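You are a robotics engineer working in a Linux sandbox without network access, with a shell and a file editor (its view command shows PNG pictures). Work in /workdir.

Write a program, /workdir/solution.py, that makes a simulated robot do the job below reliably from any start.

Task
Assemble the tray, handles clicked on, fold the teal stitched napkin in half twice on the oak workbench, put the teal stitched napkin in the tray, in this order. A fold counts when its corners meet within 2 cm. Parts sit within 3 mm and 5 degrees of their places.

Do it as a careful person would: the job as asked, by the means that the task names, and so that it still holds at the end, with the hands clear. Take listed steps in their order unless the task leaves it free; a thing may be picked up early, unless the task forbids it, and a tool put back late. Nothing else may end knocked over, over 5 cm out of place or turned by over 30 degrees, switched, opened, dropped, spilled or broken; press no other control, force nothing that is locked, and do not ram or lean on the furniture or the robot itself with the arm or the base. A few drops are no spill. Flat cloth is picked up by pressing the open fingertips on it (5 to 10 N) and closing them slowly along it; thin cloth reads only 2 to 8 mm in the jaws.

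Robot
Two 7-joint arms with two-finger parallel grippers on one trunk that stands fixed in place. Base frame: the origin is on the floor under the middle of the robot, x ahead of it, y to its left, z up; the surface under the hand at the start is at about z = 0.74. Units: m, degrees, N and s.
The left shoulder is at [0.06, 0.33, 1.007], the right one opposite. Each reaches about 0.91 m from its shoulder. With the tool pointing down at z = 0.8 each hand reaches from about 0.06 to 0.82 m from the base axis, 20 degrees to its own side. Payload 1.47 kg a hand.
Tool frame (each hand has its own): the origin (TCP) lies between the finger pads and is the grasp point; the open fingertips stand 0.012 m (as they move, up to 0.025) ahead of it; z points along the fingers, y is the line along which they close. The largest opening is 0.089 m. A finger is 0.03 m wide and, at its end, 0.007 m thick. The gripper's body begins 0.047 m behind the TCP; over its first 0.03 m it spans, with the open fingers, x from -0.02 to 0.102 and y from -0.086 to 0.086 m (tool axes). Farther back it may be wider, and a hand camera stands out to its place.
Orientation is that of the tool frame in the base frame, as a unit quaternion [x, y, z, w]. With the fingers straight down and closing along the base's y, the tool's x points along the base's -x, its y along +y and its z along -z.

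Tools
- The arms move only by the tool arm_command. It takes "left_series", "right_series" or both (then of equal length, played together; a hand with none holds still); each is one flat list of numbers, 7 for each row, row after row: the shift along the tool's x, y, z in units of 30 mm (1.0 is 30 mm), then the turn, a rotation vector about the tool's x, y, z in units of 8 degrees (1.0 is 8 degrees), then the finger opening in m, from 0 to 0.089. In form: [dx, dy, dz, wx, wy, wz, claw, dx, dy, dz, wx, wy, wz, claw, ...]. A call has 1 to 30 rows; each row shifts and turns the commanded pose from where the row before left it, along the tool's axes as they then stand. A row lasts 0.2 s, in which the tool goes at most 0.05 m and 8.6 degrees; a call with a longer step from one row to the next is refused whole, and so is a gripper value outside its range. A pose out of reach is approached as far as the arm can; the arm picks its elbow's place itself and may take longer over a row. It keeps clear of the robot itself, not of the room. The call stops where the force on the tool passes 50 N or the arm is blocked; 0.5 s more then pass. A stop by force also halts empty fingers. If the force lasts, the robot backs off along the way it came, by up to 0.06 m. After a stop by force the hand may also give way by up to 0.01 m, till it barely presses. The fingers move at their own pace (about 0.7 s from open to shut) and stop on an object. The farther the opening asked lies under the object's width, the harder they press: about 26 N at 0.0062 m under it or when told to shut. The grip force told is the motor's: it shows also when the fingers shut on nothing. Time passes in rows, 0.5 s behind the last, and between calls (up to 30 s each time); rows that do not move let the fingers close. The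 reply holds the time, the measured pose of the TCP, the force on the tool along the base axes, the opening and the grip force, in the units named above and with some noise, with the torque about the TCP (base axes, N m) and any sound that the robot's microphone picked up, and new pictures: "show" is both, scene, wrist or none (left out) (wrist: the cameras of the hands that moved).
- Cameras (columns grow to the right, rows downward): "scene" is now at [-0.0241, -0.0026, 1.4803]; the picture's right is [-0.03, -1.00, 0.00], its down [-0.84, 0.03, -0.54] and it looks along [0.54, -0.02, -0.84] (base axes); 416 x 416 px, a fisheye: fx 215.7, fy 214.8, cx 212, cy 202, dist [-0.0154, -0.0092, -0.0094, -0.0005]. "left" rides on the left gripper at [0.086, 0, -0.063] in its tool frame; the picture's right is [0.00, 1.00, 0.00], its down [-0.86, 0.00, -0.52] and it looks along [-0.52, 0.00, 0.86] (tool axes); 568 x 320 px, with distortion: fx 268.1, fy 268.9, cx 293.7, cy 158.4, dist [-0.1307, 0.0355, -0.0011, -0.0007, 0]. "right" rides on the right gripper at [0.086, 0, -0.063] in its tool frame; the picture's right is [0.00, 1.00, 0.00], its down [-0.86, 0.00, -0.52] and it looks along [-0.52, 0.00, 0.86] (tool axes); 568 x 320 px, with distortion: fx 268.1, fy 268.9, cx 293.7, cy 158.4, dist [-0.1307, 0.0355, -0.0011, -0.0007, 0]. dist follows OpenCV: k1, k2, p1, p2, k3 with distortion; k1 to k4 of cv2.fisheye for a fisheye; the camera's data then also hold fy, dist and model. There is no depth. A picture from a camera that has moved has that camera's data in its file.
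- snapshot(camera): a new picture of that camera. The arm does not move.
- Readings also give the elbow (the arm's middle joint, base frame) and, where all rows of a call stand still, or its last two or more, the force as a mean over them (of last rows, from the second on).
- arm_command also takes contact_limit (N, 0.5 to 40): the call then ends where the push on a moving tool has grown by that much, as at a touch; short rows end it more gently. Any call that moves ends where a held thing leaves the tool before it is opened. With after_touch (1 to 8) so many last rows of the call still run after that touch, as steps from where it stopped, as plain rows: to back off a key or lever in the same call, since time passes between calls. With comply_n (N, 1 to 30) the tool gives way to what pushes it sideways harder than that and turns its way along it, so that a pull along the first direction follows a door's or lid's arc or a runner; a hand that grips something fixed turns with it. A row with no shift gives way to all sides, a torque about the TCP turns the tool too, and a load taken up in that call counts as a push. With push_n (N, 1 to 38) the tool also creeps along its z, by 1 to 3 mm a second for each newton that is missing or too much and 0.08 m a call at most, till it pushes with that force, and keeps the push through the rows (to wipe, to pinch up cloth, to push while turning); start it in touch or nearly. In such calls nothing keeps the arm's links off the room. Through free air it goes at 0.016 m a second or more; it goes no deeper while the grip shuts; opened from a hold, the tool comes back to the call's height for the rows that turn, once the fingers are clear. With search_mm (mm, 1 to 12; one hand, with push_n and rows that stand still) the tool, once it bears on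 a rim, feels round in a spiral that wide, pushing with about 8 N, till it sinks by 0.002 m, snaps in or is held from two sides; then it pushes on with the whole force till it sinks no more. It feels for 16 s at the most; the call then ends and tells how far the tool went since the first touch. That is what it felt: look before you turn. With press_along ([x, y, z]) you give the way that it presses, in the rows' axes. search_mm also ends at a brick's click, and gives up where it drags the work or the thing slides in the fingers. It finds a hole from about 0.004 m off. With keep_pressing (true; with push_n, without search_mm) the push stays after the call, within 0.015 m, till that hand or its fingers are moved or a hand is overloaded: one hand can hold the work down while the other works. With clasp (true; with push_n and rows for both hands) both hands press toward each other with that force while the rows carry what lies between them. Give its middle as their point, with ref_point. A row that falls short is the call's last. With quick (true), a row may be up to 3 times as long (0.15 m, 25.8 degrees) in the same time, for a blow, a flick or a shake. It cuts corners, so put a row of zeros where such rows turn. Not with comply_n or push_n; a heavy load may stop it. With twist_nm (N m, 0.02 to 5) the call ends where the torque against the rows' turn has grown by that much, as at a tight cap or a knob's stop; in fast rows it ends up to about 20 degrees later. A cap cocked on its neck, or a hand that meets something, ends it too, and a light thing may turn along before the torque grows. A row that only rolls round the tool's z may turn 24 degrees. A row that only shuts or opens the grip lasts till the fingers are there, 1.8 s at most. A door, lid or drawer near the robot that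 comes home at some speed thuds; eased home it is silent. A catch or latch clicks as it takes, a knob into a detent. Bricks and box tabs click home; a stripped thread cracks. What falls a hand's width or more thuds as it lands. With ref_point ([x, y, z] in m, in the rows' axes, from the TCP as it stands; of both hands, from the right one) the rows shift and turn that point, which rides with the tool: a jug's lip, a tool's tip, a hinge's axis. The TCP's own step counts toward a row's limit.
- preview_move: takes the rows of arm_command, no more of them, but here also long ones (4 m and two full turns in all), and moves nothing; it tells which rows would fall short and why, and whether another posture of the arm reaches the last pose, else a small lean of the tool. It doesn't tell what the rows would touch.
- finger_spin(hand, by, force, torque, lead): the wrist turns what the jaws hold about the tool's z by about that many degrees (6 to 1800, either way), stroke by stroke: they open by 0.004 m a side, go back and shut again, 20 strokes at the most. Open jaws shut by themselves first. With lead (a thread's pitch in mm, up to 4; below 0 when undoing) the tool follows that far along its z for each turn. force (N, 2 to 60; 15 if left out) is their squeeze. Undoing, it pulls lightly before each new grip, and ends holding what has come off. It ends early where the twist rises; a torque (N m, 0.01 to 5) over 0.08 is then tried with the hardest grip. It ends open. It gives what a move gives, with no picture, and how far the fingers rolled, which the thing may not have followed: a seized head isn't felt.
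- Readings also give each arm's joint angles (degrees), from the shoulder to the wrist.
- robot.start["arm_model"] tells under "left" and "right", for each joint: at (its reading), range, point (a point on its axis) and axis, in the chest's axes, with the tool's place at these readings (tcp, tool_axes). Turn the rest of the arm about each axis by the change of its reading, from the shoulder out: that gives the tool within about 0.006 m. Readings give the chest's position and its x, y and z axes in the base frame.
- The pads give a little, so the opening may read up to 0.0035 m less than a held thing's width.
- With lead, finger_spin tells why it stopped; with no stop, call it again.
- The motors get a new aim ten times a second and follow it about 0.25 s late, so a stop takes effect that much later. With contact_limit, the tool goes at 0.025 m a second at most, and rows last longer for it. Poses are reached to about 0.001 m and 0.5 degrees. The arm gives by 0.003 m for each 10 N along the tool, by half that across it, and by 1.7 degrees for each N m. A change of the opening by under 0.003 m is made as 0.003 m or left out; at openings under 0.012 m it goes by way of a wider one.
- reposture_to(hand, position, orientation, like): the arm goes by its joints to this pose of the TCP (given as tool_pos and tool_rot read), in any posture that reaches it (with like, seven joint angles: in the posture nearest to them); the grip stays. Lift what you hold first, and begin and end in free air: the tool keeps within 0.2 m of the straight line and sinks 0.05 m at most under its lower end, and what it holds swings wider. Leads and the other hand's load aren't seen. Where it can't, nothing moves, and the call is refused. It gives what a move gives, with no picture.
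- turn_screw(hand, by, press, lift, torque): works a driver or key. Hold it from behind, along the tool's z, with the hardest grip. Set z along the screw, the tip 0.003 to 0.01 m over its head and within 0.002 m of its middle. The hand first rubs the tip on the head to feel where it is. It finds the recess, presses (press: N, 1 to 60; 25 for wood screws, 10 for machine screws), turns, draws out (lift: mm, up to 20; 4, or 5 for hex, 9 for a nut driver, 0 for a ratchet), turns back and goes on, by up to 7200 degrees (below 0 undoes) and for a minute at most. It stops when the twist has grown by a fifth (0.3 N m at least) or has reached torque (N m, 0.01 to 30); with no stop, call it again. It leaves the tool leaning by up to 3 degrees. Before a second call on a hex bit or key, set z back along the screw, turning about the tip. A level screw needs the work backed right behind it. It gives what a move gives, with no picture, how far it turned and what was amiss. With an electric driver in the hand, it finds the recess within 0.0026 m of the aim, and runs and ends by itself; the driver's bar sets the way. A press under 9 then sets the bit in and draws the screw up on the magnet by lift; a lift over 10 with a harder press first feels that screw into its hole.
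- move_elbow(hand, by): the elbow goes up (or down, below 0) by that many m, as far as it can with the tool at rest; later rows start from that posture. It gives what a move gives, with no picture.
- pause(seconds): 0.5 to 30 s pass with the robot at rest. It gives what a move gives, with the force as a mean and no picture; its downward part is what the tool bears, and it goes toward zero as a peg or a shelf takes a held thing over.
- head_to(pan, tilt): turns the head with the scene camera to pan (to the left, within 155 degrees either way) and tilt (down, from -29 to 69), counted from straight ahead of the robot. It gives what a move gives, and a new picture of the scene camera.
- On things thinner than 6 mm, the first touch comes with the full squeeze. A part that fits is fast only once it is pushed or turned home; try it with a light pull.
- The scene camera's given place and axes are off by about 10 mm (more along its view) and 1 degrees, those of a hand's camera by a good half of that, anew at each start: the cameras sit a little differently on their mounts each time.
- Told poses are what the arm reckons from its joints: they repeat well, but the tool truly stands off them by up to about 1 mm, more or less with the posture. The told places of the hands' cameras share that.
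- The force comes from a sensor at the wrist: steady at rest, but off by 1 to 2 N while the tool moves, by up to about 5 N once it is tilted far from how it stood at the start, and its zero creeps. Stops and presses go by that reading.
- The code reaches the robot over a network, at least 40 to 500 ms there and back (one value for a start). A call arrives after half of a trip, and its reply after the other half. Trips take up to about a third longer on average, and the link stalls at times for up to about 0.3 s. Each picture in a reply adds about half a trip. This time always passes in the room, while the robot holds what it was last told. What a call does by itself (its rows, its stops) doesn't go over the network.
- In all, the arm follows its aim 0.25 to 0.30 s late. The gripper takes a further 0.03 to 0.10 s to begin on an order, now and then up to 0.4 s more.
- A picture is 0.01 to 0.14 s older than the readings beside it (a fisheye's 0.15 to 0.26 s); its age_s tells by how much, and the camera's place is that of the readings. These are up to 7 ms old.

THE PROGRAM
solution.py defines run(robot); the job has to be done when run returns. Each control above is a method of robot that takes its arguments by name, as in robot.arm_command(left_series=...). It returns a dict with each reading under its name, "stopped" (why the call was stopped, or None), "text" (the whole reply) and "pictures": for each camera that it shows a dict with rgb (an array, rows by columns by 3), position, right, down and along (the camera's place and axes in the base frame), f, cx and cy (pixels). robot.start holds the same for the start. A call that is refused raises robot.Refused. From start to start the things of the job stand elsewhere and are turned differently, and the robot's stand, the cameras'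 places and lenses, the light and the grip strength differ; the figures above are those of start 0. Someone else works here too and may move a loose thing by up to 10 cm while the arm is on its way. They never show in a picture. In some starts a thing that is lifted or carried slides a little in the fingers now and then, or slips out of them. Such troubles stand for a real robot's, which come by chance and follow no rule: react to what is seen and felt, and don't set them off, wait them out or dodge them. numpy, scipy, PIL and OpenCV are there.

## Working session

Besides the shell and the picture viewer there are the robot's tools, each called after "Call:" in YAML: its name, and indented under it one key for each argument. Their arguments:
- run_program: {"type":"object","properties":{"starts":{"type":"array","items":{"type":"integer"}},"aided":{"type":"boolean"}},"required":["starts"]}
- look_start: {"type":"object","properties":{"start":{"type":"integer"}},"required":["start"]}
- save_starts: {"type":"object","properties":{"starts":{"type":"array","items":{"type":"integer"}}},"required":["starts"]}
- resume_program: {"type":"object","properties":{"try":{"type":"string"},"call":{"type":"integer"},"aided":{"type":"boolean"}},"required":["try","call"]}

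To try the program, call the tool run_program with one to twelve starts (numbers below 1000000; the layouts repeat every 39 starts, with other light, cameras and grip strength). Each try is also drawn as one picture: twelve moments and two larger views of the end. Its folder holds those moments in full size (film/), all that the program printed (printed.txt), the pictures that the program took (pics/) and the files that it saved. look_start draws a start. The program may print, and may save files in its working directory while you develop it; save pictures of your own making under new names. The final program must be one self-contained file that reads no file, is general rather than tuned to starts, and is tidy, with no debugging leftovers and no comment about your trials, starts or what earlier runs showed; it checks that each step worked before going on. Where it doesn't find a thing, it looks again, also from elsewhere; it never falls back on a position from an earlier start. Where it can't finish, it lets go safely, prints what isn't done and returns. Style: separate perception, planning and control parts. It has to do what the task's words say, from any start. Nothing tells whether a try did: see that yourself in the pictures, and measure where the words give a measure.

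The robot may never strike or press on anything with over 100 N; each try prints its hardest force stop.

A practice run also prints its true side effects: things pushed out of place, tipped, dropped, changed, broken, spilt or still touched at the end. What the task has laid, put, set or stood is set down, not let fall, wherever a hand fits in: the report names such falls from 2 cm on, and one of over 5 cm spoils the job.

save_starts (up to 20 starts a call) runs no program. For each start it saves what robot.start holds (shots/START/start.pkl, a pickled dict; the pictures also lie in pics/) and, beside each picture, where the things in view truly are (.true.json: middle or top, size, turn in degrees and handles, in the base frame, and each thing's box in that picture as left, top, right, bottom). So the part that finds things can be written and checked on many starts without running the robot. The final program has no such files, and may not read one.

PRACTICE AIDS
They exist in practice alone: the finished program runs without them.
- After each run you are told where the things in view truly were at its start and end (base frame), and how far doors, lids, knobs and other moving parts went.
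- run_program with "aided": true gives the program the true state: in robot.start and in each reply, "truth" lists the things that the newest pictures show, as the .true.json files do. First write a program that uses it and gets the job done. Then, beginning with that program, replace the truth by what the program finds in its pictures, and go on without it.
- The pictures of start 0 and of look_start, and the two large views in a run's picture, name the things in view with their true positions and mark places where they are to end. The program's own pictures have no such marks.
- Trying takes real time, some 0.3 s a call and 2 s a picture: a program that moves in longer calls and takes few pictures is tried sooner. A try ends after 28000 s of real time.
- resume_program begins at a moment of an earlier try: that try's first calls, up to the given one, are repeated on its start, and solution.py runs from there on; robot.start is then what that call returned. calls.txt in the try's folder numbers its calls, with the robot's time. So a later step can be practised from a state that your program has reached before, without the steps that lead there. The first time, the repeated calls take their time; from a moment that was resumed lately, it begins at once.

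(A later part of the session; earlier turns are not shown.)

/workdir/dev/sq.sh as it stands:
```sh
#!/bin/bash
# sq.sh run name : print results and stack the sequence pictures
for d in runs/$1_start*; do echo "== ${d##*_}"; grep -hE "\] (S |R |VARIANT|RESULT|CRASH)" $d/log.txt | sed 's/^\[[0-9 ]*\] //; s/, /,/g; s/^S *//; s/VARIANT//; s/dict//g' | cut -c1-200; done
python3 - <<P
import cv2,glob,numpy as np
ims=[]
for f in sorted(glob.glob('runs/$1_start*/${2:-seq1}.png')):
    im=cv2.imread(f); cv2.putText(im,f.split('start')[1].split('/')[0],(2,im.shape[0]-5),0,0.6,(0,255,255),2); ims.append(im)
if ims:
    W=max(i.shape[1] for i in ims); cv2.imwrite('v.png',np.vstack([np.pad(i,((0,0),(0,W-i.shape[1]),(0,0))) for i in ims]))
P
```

Call:
run_program:
  starts: [0,1,2,4,5,7,10,12,13,22,27,33]
  aided: true

```text
start 0: the program ran to its end; ended at 175 s after 55 calls; force stops 0; side effects: none; picture: runs/045_start0/film.png
truly, at the start (base frame, m): notched tray side middle [0.588, -0.17, 0.767], turned 0.0 degrees; plain tray side middle [0.588, -0.216, 0.763], turned 0.0 degrees; notched tray side middle [0.588, -0.262, 0.767], turned 0.0 degrees; plain tray side middle [0.588, -0.308, 0.763], turned 0.0 degrees; brass handle middle [0.738, -0.337, 0.744], turned -130.0 degrees; brass handle middle [0.463, -0.348, 0.748], turned -152.0 degrees; teal stitched napkin middle [0.542, 0.271, 0.741], its own corners [[0.634, 0.118, 0.741], [0.694, 0.354, 0.742], [0.456, 0.418, 0.741], [0.395, 0.182, 0.743]], 100% lying open; oak workbench top [0.598, -0.34, 0.74], turned -90.0 degrees; tray top [0.588, -0.025, 0.754], turned -90.0 degrees; tray parts board middle [0.588, -0.16, 0.751], turned -90.0 degrees; napkin tray middle [0.588, -0.025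, 0.75], turned -90.0 degrees
truly, at the end (base frame, m): notched tray side middle [0.588, -0.17, 0.767], turned 0.0 degrees; plain tray side middle [0.588, -0.216, 0.763], turned 0.0 degrees; notched tray side middle [0.588, -0.262, 0.767], turned 0.0 degrees; plain tray side middle [0.588, -0.308, 0.763], turned 0.0 degrees; brass handle middle [0.463, -0.348, 0.748], turned -152.0 degrees; teal stitched napkin middle [0.458, 0.27, 0.747], its own corners [[0.412, 0.248, 0.742], [0.442, 0.195, 0.741], [0.443, 0.312, 0.742], [0.39, 0.203, 0.741]], 29% lying open; oak workbench top [0.598, -0.34, 0.74], turned -90.0 degrees; tray top [0.588, -0.025, 0.754], turned -90.0 degrees; tray parts board middle [0.588, -0.16, 0.751], turned -90.0 degrees; napkin tray middle [0.588, -0.025, 0.75], turned -90.0 degrees

start 1: the program ran to its end; ended at 120 s after 40 calls; force stops 0; side effects: none; picture: runs/045_start1/film.png
truly, at the start (base frame, m): notched tray side middle [0.588, -0.17, 0.767], turned 0.0 degrees; plain tray side middle [0.588, -0.216, 0.763], turned 0.0 degrees; notched tray side middle [0.588, -0.262, 0.767], turned 0.0 degrees; plain tray side middle [0.588, -0.308, 0.763], turned 0.0 degrees; brass handle middle [0.636, -0.119, 0.758], turned -125.0 degrees; brass handle middle [0.58, -0.384, 0.75], turned 47.0 degrees; teal stitched napkin middle [0.62, 0.289, 0.741], its own corners [[0.699, 0.128, 0.741], [0.779, 0.359, 0.742], [0.547, 0.443, 0.741], [0.467, 0.212, 0.743]], 100% lying open; oak workbench top [0.598, -0.34, 0.74], turned -90.0 degrees; tray top [0.588, -0.025, 0.754], turned -90.0 degrees; napkin tray middle [0.588, -0.025, 0.75], turned -90.0 degrees
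truly, at the end (base frame, m): notched tray side middle [0.588, -0.17, 0.767], turned 0.0 degrees; plain tray side middle [0.588, -0.216, 0.763], turned 0.0 degrees; notched tray side middle [0.588, -0.262, 0.767], turned 0.0 degrees; plain tray side middle [0.588, -0.308, 0.763], turned 0.0 degrees; brass handle middle [0.636, -0.119, 0.758], turned -125.0 degrees; brass handle middle [0.58, -0.384, 0.75], turned 47.0 degrees; teal stitched napkin middle [0.458, 0.28, 0.749], its own corners [[0.394, 0.196, 0.741], [0.506, 0.317, 0.741], [0.499, 0.328, 0.74], [0.394, 0.2, 0.744]], 28% lying open; oak workbench top [0.598, -0.34, 0.74], turned -90.0 degrees; tray top [0.588, -0.025, 0.754], turned -90.0 degrees; tray parts board middle [0.588, -0.16, 0.751], turned -90.0 degrees; napkin tray middle [0.588, -0.025, 0.75], turned -90.0 degrees

start 2: the program ran to its end; ended at 111 s after 41 calls; force stops 0; side effects: none; picture: runs/045_start2/film.png
truly, at the start (base frame, m): notched tray side middle [0.638, -0.27, 0.767], turned 0.0 degrees; plain tray side middle [0.638, -0.316, 0.763], turned 0.0 degrees; notched tray side middle [0.638, -0.362, 0.767], turned 0.0 degrees; plain tray side middle [0.638, -0.408, 0.763], turned 0.0 degrees; brass handle middle [0.73, -0.445, 0.75], turned 35.0 degrees; brass handle middle [0.558, -0.462, 0.75], turned 84.0 degrees; teal stitched napkin middle [0.661, 0.178, 0.741], its own corners [[0.826, 0.109, 0.741], [0.735, 0.335, 0.742], [0.505, 0.246, 0.741], [0.596, 0.019, 0.743]], 100% lying open; oak workbench top [0.648, -0.44, 0.74], turned -90.0 degrees; tray top [0.638, -0.125, 0.754], turned -90.0 degrees; napkin tray middle [0.638, -0.125, 0.75], turned -90.0 degrees
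truly, at the end (base frame, m): notched tray side middle [0.638, -0.27, 0.767], turned 0.0 degrees; plain tray side middle [0.638, -0.316, 0.763], turned 0.0 degrees; notched tray side middle [0.638, -0.362, 0.767], turned 0.0 degrees; plain tray side middle [0.638, -0.408, 0.763], turned 0.0 degrees; brass handle middle [0.558, -0.462, 0.75], turned 84.0 degrees; teal stitched napkin middle [0.386, 0.222, 0.743], its own corners [[0.317, 0.171, 0.742], [0.478, 0.146, 0.742], [0.486, 0.145, 0.741], [0.312, 0.168, 0.748]], 43% lying open; tray top [0.638, -0.125, 0.754], turned -90.0 degrees; tray parts board middle [0.638, -0.26, 0.751], turned -90.0 degrees; napkin tray middle [0.638, -0.125, 0.75], turned -90.0 degrees

start 4: the program ran to its end; ended at 116 s after 43 calls; force stops 0; side effects: none; picture: runs/045_start4/film.png
truly, at the start (base frame, m): notched tray side middle [0.588, -0.17, 0.767], turned 0.0 degrees; plain tray side middle [0.588, -0.216, 0.763], turned 0.0 degrees; notched tray side middle [0.588, -0.262, 0.767], turned 0.0 degrees; plain tray side middle [0.588, -0.308, 0.763], turned 0.0 degrees; brass handle middle [0.62, -0.43, 0.747], turned 50.0 degrees; brass handle middle [0.529, -0.4, 0.75], turned -177.0 degrees; teal stitched napkin middle [0.567, 0.287, 0.741], its own corners [[0.732, 0.219, 0.741], [0.64, 0.445, 0.742], [0.41, 0.354, 0.741], [0.503, 0.128, 0.743]], 100% lying open; oak workbench top [0.598, -0.34, 0.74], turned -90.0 degrees; tray top [0.588, -0.025, 0.754], turned -90.0 degrees; tray parts board middle [0.588, -0.16, 0.751], turned -90.0 degrees; napkin tray middle [0.588, -0.025, 0.75], turned -90.0 degrees
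truly, at the end (base frame, m): notched tray side middle [0.588, -0.17, 0.767], turned 0.0 degrees; plain tray side middle [0.588, -0.216, 0.763], turned 0.0 degrees; notched tray side middle [0.588, -0.262, 0.767], turned 0.0 degrees; plain tray side middle [0.588, -0.308, 0.763], turned 0.0 degrees; brass handle middle [0.62, -0.43, 0.747], turned 50.0 degrees; brass handle middle [0.529, -0.4, 0.75], turned -177.0 degrees; teal stitched napkin middle [0.429, 0.325, 0.747], its own corners [[0.492, 0.227, 0.741], [0.563, 0.383, 0.742], [0.502, 0.275, 0.741], [0.325, 0.279, 0.742]], 44% lying open; oak workbench top [0.598, -0.34, 0.74], turned -90.0 degrees; tray top [0.588, -0.025, 0.754], turned -90.0 degrees; tray parts board middle [0.588, -0.16, 0.751], turned -90.0 degrees; napkin tray middle [0.588, -0.025, 0.75], turned -90.0 degrees

start 5: the program ran to its end; ended at 198 s after 57 calls; force stops 0; side effects: none; picture: runs/045_start5/film.png
truly, at the start (base frame, m): notched tray side middle [0.588, -0.17, 0.767], turned 0.0 degrees; plain tray side middle [0.588, -0.216, 0.763], turned 0.0 degrees; notched tray side middle [0.588, -0.262, 0.767], turned 0.0 degrees; plain tray side middle [0.588, -0.308, 0.763], turned 0.0 degrees; brass handle middle [0.693, -0.371, 0.75], turned 72.0 degrees; brass handle middle [0.604, -0.414, 0.749], turned 12.0 degrees; teal stitched napkin middle [0.557, 0.253, 0.741], its own corners [[0.713, 0.165, 0.741], [0.649, 0.401, 0.742], [0.41, 0.338, 0.741], [0.474, 0.103, 0.743]], 100% lying open; oak workbench top [0.598, -0.34, 0.74], turned -90.0 degrees; tray top [0.588, -0.025, 0.754], turned -90.0 degrees; tray parts board middle [0.588, -0.16, 0.751], turned -90.0 degrees; napkin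 tray middle [0.588, -0.025, 0.75], turned -90.0 degrees
truly, at the end (base frame, m): notched tray side middle [0.588, -0.17, 0.767], turned 0.0 degrees; plain tray side middle [0.588, -0.216, 0.763], turned 0.0 degrees; notched tray side middle [0.588, -0.262, 0.767], turned 0.0 degrees; plain tray side middle [0.588, -0.308, 0.763], turned 0.0 degrees; teal stitched napkin middle [0.391, 0.308, 0.749], its own corners [[0.382, 0.387, 0.749], [0.467, 0.356, 0.761], [0.518, 0.264, 0.747], [0.406, 0.211, 0.76]], 42% lying open; oak workbench top [0.598, -0.34, 0.74], turned -90.0 degrees; tray top [0.588, -0.025, 0.754], turned -90.0 degrees; tray parts board middle [0.588, -0.16, 0.751], turned -90.0 degrees; napkin tray middle [0.588, -0.025, 0.75], turned -90.0 degrees

start 7: the program ran to its end; ended at 152 s after 49 calls; force stops 0; side effects: none; picture: runs/045_start7/film.png
truly, at the start (base frame, m): notched tray side middle [0.588, -0.22, 0.767], turned 0.0 degrees; plain tray side middle [0.588, -0.266, 0.763], turned 0.0 degrees; notched tray side middle [0.588, -0.312, 0.767], turned 0.0 degrees; plain tray side middle [0.588, -0.358, 0.763], turned 0.0 degrees; brass handle middle [0.609, -0.177, 0.757], turned -108.0 degrees; brass handle middle [0.479, -0.405, 0.75], turned -11.0 degrees; teal stitched napkin middle [0.559, 0.209, 0.741], its own corners [[0.667, 0.066, 0.741], [0.703, 0.308, 0.742], [0.459, 0.346, 0.741], [0.424, 0.104, 0.743]], 100% lying open; oak workbench top [0.598, -0.39, 0.74], turned -90.0 degrees; tray top [0.588, -0.075, 0.754], turned -90.0 degrees; tray parts board middle [0.588, -0.21, 0.751], turned -90.0 degrees; napkin tray middle [0.588, -0.075, 0.75], turned -90.0 degrees
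truly, at the end (base frame, m): notched tray side middle [0.588, -0.22, 0.767], turned 0.0 degrees; plain tray side middle [0.588, -0.266, 0.763], turned 0.0 degrees; notched tray side middle [0.588, -0.312, 0.767], turned 0.0 degrees; plain tray side middle [0.588, -0.358, 0.763], turned 0.0 degrees; brass handle middle [0.609, -0.177, 0.757], turned -108.0 degrees; brass handle middle [0.479, -0.405, 0.75], turned -11.0 degrees; teal stitched napkin middle [0.408, 0.24, 0.747], its own corners [[0.314, 0.254, 0.741], [0.432, 0.277, 0.742], [0.501, 0.305, 0.741], [0.28, 0.262, 0.747]], 36% lying open; oak workbench top [0.598, -0.39, 0.74], turned -90.0 degrees; tray top [0.588, -0.075, 0.754], turned -90.0 degrees; tray parts board middle [0.588, -0.21, 0.751], turned -90.0 degrees; napkin tray middle [0.588, -0.075, 0.75], turned -90.0 degrees

start 10: the program ran to its end; ended at 117 s after 41 calls; force stops 0; side effects: none; picture: runs/045_start10/film.png
truly, at the start (base frame, m): notched tray side middle [0.638, -0.27, 0.767], turned 0.0 degrees; plain tray side middle [0.638, -0.316, 0.763], turned 0.0 degrees; notched tray side middle [0.638, -0.362, 0.767], turned 0.0 degrees; plain tray side middle [0.638, -0.408, 0.763], turned 0.0 degrees; brass handle middle [0.738, -0.508, 0.75], turned -98.0 degrees; brass handle middle [0.52, -0.516, 0.748], turned 21.0 degrees; teal stitched napkin middle [0.68, 0.162, 0.741], its own corners [[0.837, 0.077, 0.741], [0.77, 0.311, 0.742], [0.532, 0.246, 0.741], [0.599, 0.011, 0.743]], 100% lying open; oak workbench top [0.648, -0.44, 0.74], turned -90.0 degrees; tray top [0.638, -0.125, 0.754], turned -90.0 degrees; tray parts board middle [0.638, -0.26, 0.751], turned -90.0 degrees;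 napkin tray middle [0.638, -0.125, 0.75], turned -90.0 degrees
truly, at the end (base frame, m): notched tray side middle [0.638, -0.27, 0.767], turned 0.0 degrees; plain tray side middle [0.638, -0.316, 0.763], turned 0.0 degrees; notched tray side middle [0.638, -0.362, 0.767], turned 0.0 degrees; plain tray side middle [0.638, -0.408, 0.763], turned 0.0 degrees; brass handle middle [0.52, -0.516, 0.748], turned 21.0 degrees; teal stitched napkin middle [0.407, 0.183, 0.748], its own corners [[0.294, 0.231, 0.741], [0.455, 0.24, 0.741], [0.484, 0.258, 0.741], [0.279, 0.211, 0.741]], 36% lying open; tray top [0.638, -0.125, 0.754], turned -90.0 degrees; tray parts board middle [0.638, -0.26, 0.751], turned -90.0 degrees; napkin tray middle [0.638, -0.125, 0.75], turned -90.0 degrees

start 12: the program ran to its end; ended at 127 s after 41 calls; force stops 0; side effects: none; picture: runs/045_start12/film.png
truly, at the start (base frame, m): notched tray side middle [0.688, -0.27, 0.767], turned 0.0 degrees; plain tray side middle [0.688, -0.316, 0.763], turned 0.0 degrees; notched tray side middle [0.688, -0.362, 0.767], turned 0.0 degrees; plain tray side middle [0.688, -0.408, 0.763], turned 0.0 degrees; brass handle middle [0.745, -0.5, 0.75], turned -105.0 degrees; brass handle middle [0.567, -0.49, 0.748], turned 24.0 degrees; teal stitched napkin middle [0.642, 0.208, 0.741], its own corners [[0.715, 0.045, 0.741], [0.803, 0.273, 0.742], [0.574, 0.364, 0.741], [0.486, 0.137, 0.743]], 100% lying open; oak workbench top [0.698, -0.44, 0.74], turned -90.0 degrees; tray top [0.688, -0.125, 0.754], turned -90.0 degrees
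truly, at the end (base frame, m): notched tray side middle [0.688, -0.27, 0.767], turned 0.0 degrees; plain tray side middle [0.688, -0.316, 0.763], turned 0.0 degrees; brass handle middle [0.567, -0.49, 0.748], turned 24.0 degrees; teal stitched napkin middle [0.436, 0.181, 0.748], its own corners [[0.478, 0.215, 0.763], [0.576, 0.154, 0.741], [0.464, 0.224, 0.741], [0.274, 0.177, 0.74]], 48% lying open; tray top [0.688, -0.125, 0.754], turned -90.0 degrees; tray parts board middle [0.688, -0.26, 0.751], turned -90.0 degrees; napkin tray middle [0.688, -0.125, 0.75], turned -90.0 degrees

start 13: the program ran to its end; ended at 179 s after 57 calls; force stops 0; side effects: none; picture: runs/045_start13/film.png
truly, at the start (base frame, m): notched tray side middle [0.588, -0.22, 0.767], turned 0.0 degrees; plain tray side middle [0.588, -0.266, 0.763], turned 0.0 degrees; notched tray side middle [0.588, -0.312, 0.767], turned 0.0 degrees; plain tray side middle [0.588, -0.358, 0.763], turned 0.0 degrees; brass handle middle [0.758, -0.283, 0.744], turned -58.0 degrees; brass handle middle [0.502, -0.395, 0.75], turned -167.0 degrees; teal stitched napkin middle [0.577, 0.235, 0.741], its own corners [[0.739, 0.159, 0.741], [0.658, 0.389, 0.742], [0.424, 0.31, 0.741], [0.505, 0.079, 0.743]], 100% lying open; oak workbench top [0.598, -0.39, 0.74], turned -90.0 degrees; tray top [0.588, -0.075, 0.754], turned -90.0 degrees; napkin tray middle [0.588, -0.075, 0.75], turned -90.0 degrees
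truly, at the end (base frame, m): notched tray side middle [0.588, -0.22, 0.767], turned 0.0 degrees; plain tray side middle [0.588, -0.266, 0.763], turned 0.0 degrees; notched tray side middle [0.588, -0.312, 0.767], turned 0.0 degrees; plain tray side middle [0.588, -0.358, 0.763], turned 0.0 degrees; brass handle middle [0.502, -0.395, 0.75], turned -167.0 degrees; teal stitched napkin middle [0.398, 0.261, 0.745], its own corners [[0.319, 0.219, 0.742], [0.499, 0.187, 0.742], [0.491, 0.183, 0.741], [0.322, 0.225, 0.746]], 42% lying open; oak workbench top [0.598, -0.39, 0.74], turned -90.0 degrees; tray top [0.588, -0.075, 0.754], turned -90.0 degrees; tray parts board middle [0.588, -0.21, 0.751], turned -90.0 degrees; napkin tray middle [0.588, -0.075, 0.75], turned -90.0 degrees

start 22: the program ran to its end; ended at 138 s after 40 calls; force stops 0; side effects: none; picture: runs/045_start22/film.png
truly, at the start (base frame, m): notched tray side middle [0.588, -0.32, 0.767], turned 0.0 degrees; plain tray side middle [0.588, -0.366, 0.763], turned 0.0 degrees; notched tray side middle [0.588, -0.412, 0.767], turned 0.0 degrees; plain tray side middle [0.588, -0.458, 0.763], turned 0.0 degrees; brass handle middle [0.666, -0.487, 0.75], turned -1.0 degrees; brass handle middle [0.491, -0.508, 0.75], turned -82.0 degrees; teal stitched napkin middle [0.551, 0.112, 0.741], its own corners [[0.685, -0.008, 0.741], [0.673, 0.236, 0.742], [0.426, 0.227, 0.741], [0.438, -0.017, 0.743]], 100% lying open; oak workbench top [0.598, -0.49, 0.74], turned -90.0 degrees; tray top [0.588, -0.175, 0.754], turned -90.0 degrees; napkin tray middle [0.588, -0.175, 0.75], turned -90.0 degrees; tray parts board middle [0.588, -0.31, 0.751], turned -90.0 degrees
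truly, at the end (base frame, m): notched tray side middle [0.588, -0.32, 0.767], turned 0.0 degrees; plain tray side middle [0.588, -0.366, 0.763], turned 0.0 degrees; notched tray side middle [0.588, -0.412, 0.767], turned 0.0 degrees; plain tray side middle [0.588, -0.458, 0.763], turned 0.0 degrees; brass handle middle [0.491, -0.508, 0.75], turned -82.0 degrees; teal stitched napkin middle [0.452, 0.116, 0.747], its own corners [[0.446, 0.104, 0.741], [0.452, 0.101, 0.741], [0.464, 0.116, 0.74], [0.395, 0.055, 0.741]], 25% lying open; oak workbench top [0.598, -0.49, 0.74], turned -90.0 degrees; tray top [0.588, -0.175, 0.754], turned -90.0 degrees; tray parts board middle [0.588, -0.31, 0.751], turned -90.0 degrees; napkin tray middle [0.588, -0.175, 0.75], turned -90.0 degrees

start 27: the program ran to its end; ended at 119 s after 37 calls; force stops 0; side effects: nt napkin is still touched; picture: runs/045_start27/film.png
truly, at the start (base frame, m): notched tray side middle [0.588, -0.27, 0.767], turned 0.0 degrees; plain tray side middle [0.588, -0.316, 0.763], turned 0.0 degrees; notched tray side middle [0.588, -0.362, 0.767], turned 0.0 degrees; plain tray side middle [0.588, -0.408, 0.763], turned 0.0 degrees; brass handle middle [0.739, -0.293, 0.744], turned -80.0 degrees; brass handle middle [0.529, -0.515, 0.749], turned -16.0 degrees; teal stitched napkin middle [0.591, 0.172, 0.741], its own corners [[0.704, 0.033, 0.741], [0.731, 0.275, 0.742], [0.486, 0.306, 0.741], [0.459, 0.063, 0.743]], 100% lying open; oak workbench top [0.598, -0.44, 0.74], turned -90.0 degrees; tray top [0.588, -0.125, 0.754], turned -90.0 degrees; napkin tray middle [0.588, -0.125, 0.75], turned -90.0 degrees; tray parts board middle [0.588, -0.26, 0.751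], turned -90.0 degrees
truly, at the end (base frame, m): notched tray side middle [0.588, -0.27, 0.767], turned 0.0 degrees; plain tray side middle [0.588, -0.316, 0.763], turned 0.0 degrees; notched tray side middle [0.588, -0.362, 0.767], turned 0.0 degrees; plain tray side middle [0.588, -0.408, 0.763], turned 0.0 degrees; brass handle middle [0.739, -0.293, 0.744], turned -80.0 degrees; brass handle middle [0.529, -0.515, 0.749], turned -16.0 degrees; teal stitched napkin middle [0.665, 0.196, 0.913], its own corners [[0.672, 0.175, 0.862], [0.649, 0.219, 0.757], [0.732, 0.158, 0.871], [0.676, 0.198, 1.032]], 14% lying open; oak workbench top [0.598, -0.44, 0.74], turned -90.0 degrees; tray top [0.588, -0.125, 0.754], turned -90.0 degrees; tray parts board middle [0.588, -0.26, 0.751], turned -90.0 degrees; napkin tray middle [0.588, -0.125, 0.75], turned -90.0 degrees

start 33: the program ran to its end; ended at 112 s after 42 calls; force stops 0; side effects: none; picture: runs/045_start33/film.png
truly, at the start (base frame, m): notched tray side middle [0.638, -0.17, 0.767], turned 0.0 degrees; plain tray side middle [0.638, -0.216, 0.763], turned 0.0 degrees; notched tray side middle [0.638, -0.262, 0.767], turned 0.0 degrees; plain tray side middle [0.638, -0.308, 0.763], turned 0.0 degrees; brass handle middle [0.688, -0.238, 0.764], turned -4.0 degrees; brass handle middle [0.568, -0.393, 0.75], turned -41.0 degrees; teal stitched napkin middle [0.648, 0.294, 0.741], its own corners [[0.814, 0.229, 0.741], [0.718, 0.453, 0.742], [0.49, 0.358, 0.741], [0.586, 0.134, 0.743]], 100% lying open; oak workbench top [0.648, -0.34, 0.74], turned -90.0 degrees; tray top [0.638, -0.025, 0.754], turned -90.0 degrees; tray parts board middle [0.638, -0.16, 0.751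], turned -90.0 degrees; napkin tray middle [0.638, -0.025, 0.75], turned -90.0 degrees
truly, at the end (base frame, m): notched tray side middle [0.638, -0.17, 0.767], turned 0.0 degrees; plain tray side middle [0.638, -0.216, 0.763], turned 0.0 degrees; notched tray side middle [0.638, -0.262, 0.767], turned 0.0 degrees; plain tray side middle [0.638, -0.308, 0.763], turned 0.0 degrees; brass handle middle [0.568, -0.393, 0.75], turned -41.0 degrees; teal stitched napkin middle [0.432, 0.29, 0.744], its own corners [[0.487, 0.3, 0.742], [0.59, 0.309, 0.742], [0.488, 0.244, 0.745], [0.323, 0.295, 0.744]], 63% lying open; oak workbench top [0.648, -0.34, 0.74], turned -90.0 degrees; tray top [0.638, -0.025, 0.754], turned -90.0 degrees; tray parts board middle [0.638, -0.16, 0.751], turned -90.0 degrees; napkin tray middle [0.638, -0.025, 0.75], turned -90.0 degrees
```

```bash
cd /workdir && dev/sq.sh 045 seq1 | cut -c1-150
```

```text
== start0
 a=(op=0.025),b=(op=0.048),c='edge'
RESULT1 [[3,2],[-2,1]] 13 w [2.9,1.7] in [-9,13,-9,14] hang [-117,-118,-123,-120]
pinch2 [7.2,7.5,7.2] [[-20,4],[-22,6],[23,5],[23,5]]
pinch2 [7.2,7.5,7.2] [[-21,2],[-22,3],[22,7],[22,7]]
pinch2 [7.2,7.2,6.7] [[-20,4],[-21,4],[22,4],[22,4]]
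RESULT2 26 [-95,46] [[-9,-14],[2,-1],[3,8],[6,7]] 29 hang [-107,-98,-92,-98]
hang [4.3] [3.2] [[-60,-8,-76],[-14,58,-104],[-47,8,-46],[-52,-28,-43]]
RESULT3 edge 0.29 24
== start1
 a=(op=0.025),b=(op=0.06),c='edge'
RESULT1 [[3,1],[-1,1]] 13 w [1.7,1.7] in [-10,12,-8,15] hang [-118,-118,-122,-118]
pinch2 [6.4,3.5] [[-29,3],[-33,5],[27,4],[30,2]]
RESULT2 16 [-86,38] [[-2,1],[7,7],[-5,-3],[0,-4]] 42 hang [-97,-92,-101,-96]
hang [2.9] [2.9] [[-58,-1,-99],[-35,23,-111],[-46,-59,-62],[-31,-70,-50]]
RESULT3 edge 0.28 50
== start10
 a=(op=0.025),b=(op=0.04),c='along'
RESULT1 [[3,-7],[12,-7]] 10 w [2.0,4.0] in [-10,13,-10,12] hang [-119,-118,-116,-128]
pinch2 [3.3] [[-22,6],[-25,8],[21,5],[22,5]]
RESULT2 17 [-96,40] [[-3,-8],[2,6],[-5,-6],[6,8]] 21 hang [-109,-105,-112,-102]
hang [1.7] [1.7] [[-31,48,-173],[-22,52,-180],[-24,-6,-23],[-27,10,-11]]
RESULT3 along 0.36 28
== start12
 a=(op=0.025),b=(op=0.06),c='along'
RESULT1 [[-2,-2],[-1,-2]] 13 w [2.9,1.9] in [-9,15,-9,14] hang [-119,-115,-121,-117]
pinch2 [6.4,2.9] [[-28,1],[-32,4],[28,3],[34,5]]
RESULT2 11 [-86,37] [[-4,-6],[4,2],[-3,3],[5,2]] 31 hang [-97,-93,-99,-93]
hang [1.3] [1.3] [[-14,-26,-318],[-67,14,-214],[1,29,-224],[-25,1,9]]
RESULT3 along 0.48 26
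== start13
 a=(op=0.025),b=(op=0.048),c='side'
RESULT1 [[1,1],[-2,0]] 13 w [1.5,1.5] in [-10,14,-9,15] hang [-118,-118,-120,-119]
pinch2 [6.9,7.2,7.2] [[-18,2],[-23,6],[23,6],[23,5]]
pinch2 [7.2,6.3,6.9] [[-22,7],[-24,8],[23,7],[24,6]]
pinch2 [7.2,7.2,7.2] [[-22,6],[-24,7],[22,5],[24,6]]
RESULT2 20 [-96,47] [[-6,-8],[1,-9],[3,10],[3,6]] 22 hang [-106,-101,-93,-95]
hang [3.6] [3.3] [[46,-31,-201],[34,-36,-199],[9,-26,-15],[12,-19,-14]]
RESULT3 side 0.42 29
== start2
 a=(op=0.054),b=(op=0.06),c='side'
RESULT1 [[2,-4],[11,-5]] 11 w [2.3,2.1] in [-25,31,-24,25] hang [-100,-100,-103,-108]
pinch2 [2.7] [[-32,3],[-34,5],[30,9],[33,7]]
RESULT2 21 [-88,37] [[-6,-7],[-1,3],[-2,-5],[9,8]] 24 hang [-101,-98,-103,-92]
hang [4.0] [2.3] [[43,-29,-189],[26,-23,-203],[3,-14,-28],[8,-18,-13]]
RESULT3 side 0.43 20
== start22
 a=(op=0.054),b=(op=0.04),c='edge'
RESULT1 [[2,-6],[13,-7]] 11 w [2.1,6.1] in [-28,30,-24,26] hang [-102,-101,-102,-111]
pinch2 [5.3,4.0] [[-20,6],[-22,8],[22,8],[23,7]]
RESULT2 20 [-97,41] [[-3,-8],[0,2],[-4,-4],[7,9]] 20 hang [-106,-106,-110,-98]
hang [3.6] [3.6] [[-44,-61,-51],[-42,-40,-64],[-47,-59,-49],[-40,-61,-42]]
RESULT3 edge 0.25 23
== start27
 a=(op=0.025),b=(op=0.054),c='across'
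RESULT1 [[3,1],[-2,1]] 11 w [1.9,1.9] in [-10,13,-9,14] hang [-119,-121,-120,-116]
pinch2 [3.2] [[-30,4],[-33,6],[25,8],[28,9]]
RESULT2 16 [-91,41] [[-2,-9],[9,3],[-7,2],[2,5]] 26 hang [-101,-96,-108,-100]
hang [2.4] [1.9] [[-23,31,-291],[63,-23,-178],[32,-2,-190],[12,5,-16]]
CRASH Traceback (most recent call last):
== start33
 a=(op=0.025),b=(op=0.04),c='across'
RESULT1 [[3,0],[-2,0]] 13 w [2.0,1.7] in [-9,14,-9,13] hang [-117,-119,-120,-117]
pinch2 [6.1,2.9] [[-20,6],[-26,9],[20,5],[30,7]]
RESULT2 13 [-93,35] [[-5,-6],[2,3],[-2,2],[6,2]] 30 hang [-106,-103,-110,-102]
hang [2.0] [2.0] [[-16,1,-293],[58,-8,-174],[54,3,-174],[16,1,-11]]
RESULT3 across 0.63 20
== start4
 a=(op=0.025),b=(op=0.054),c='side'
RESULT1 [[4,1],[-1,1]] 13 w [3.2,1.5] in [-9,13,-8,15] hang [-116,-118,-121,-119]
pinch2 [6.8,6.1,4.7] [[-29,17],[-34,19],[28,9],[29,7]]
RESULT2 36 [-84,48] [[-12,-15],[3,1],[-5,4],[14,11]] 30 hang [-105,-91,-98,-97]
hang [1.5] [1.5] [[-42,55,-281],[25,-5,-206],[-4,-37,-193],[11,-17,-14]]
RESULT3 side 0.44 27
== start5
 a=(op=0.054),b=(op=0.048),c='across'
RESULT1 [[-1,-5],[8,-6]] 25 w [2.9,2.4] in [-25,30,-25,25] hang [-100,-101,-100,-102]
pinch2 [6.4,6.4,6.7] [[-21,8],[-24,10],[21,10],[23,8]]
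pinch2 [6.7,6.7,7.2] [[-19,6],[-25,9],[20,4],[22,4]]
pinch2 [7.2,7.2,7.2] [[-18,3],[-24,7],[19,2],[20,2]]
RESULT2 168 [-70,31] [[71,-35],[13,22],[-94,-3],[10,15]] 33 hang [-126,-95,-126,-100]
hang [3.5] [1.6] [[14,41,-196],[46,0,-222],[28,19,-92],[35,-18,-124]]
RESULT3 across 0.42 27
== start7
 a=(op=0.054),b=(op=0.054),c='along'
RESULT1 [[3,-6],[12,-7]] 10 w [2.4,2.4] in [-26,29,-24,25] hang [-100,-100,-103,-110]
pinch2 [6.0,7.1,6.9] [[-26,5],[-26,4],[16,5],[24,8]]
pinch2 [6.4,2.8] [[-28,9],[-31,11],[23,2],[33,6]]
RESULT2 21 [-87,43] [[4,-5],[4,1],[-12,-4],[5,8]] 18 hang [-93,-95,-105,-87]
hang [2.8] [1.5] [[-18,45,-166],[-1,39,-182],[-22,-15,-29],[-23,11,-18]]
RESULT3 along 0.36 23
```

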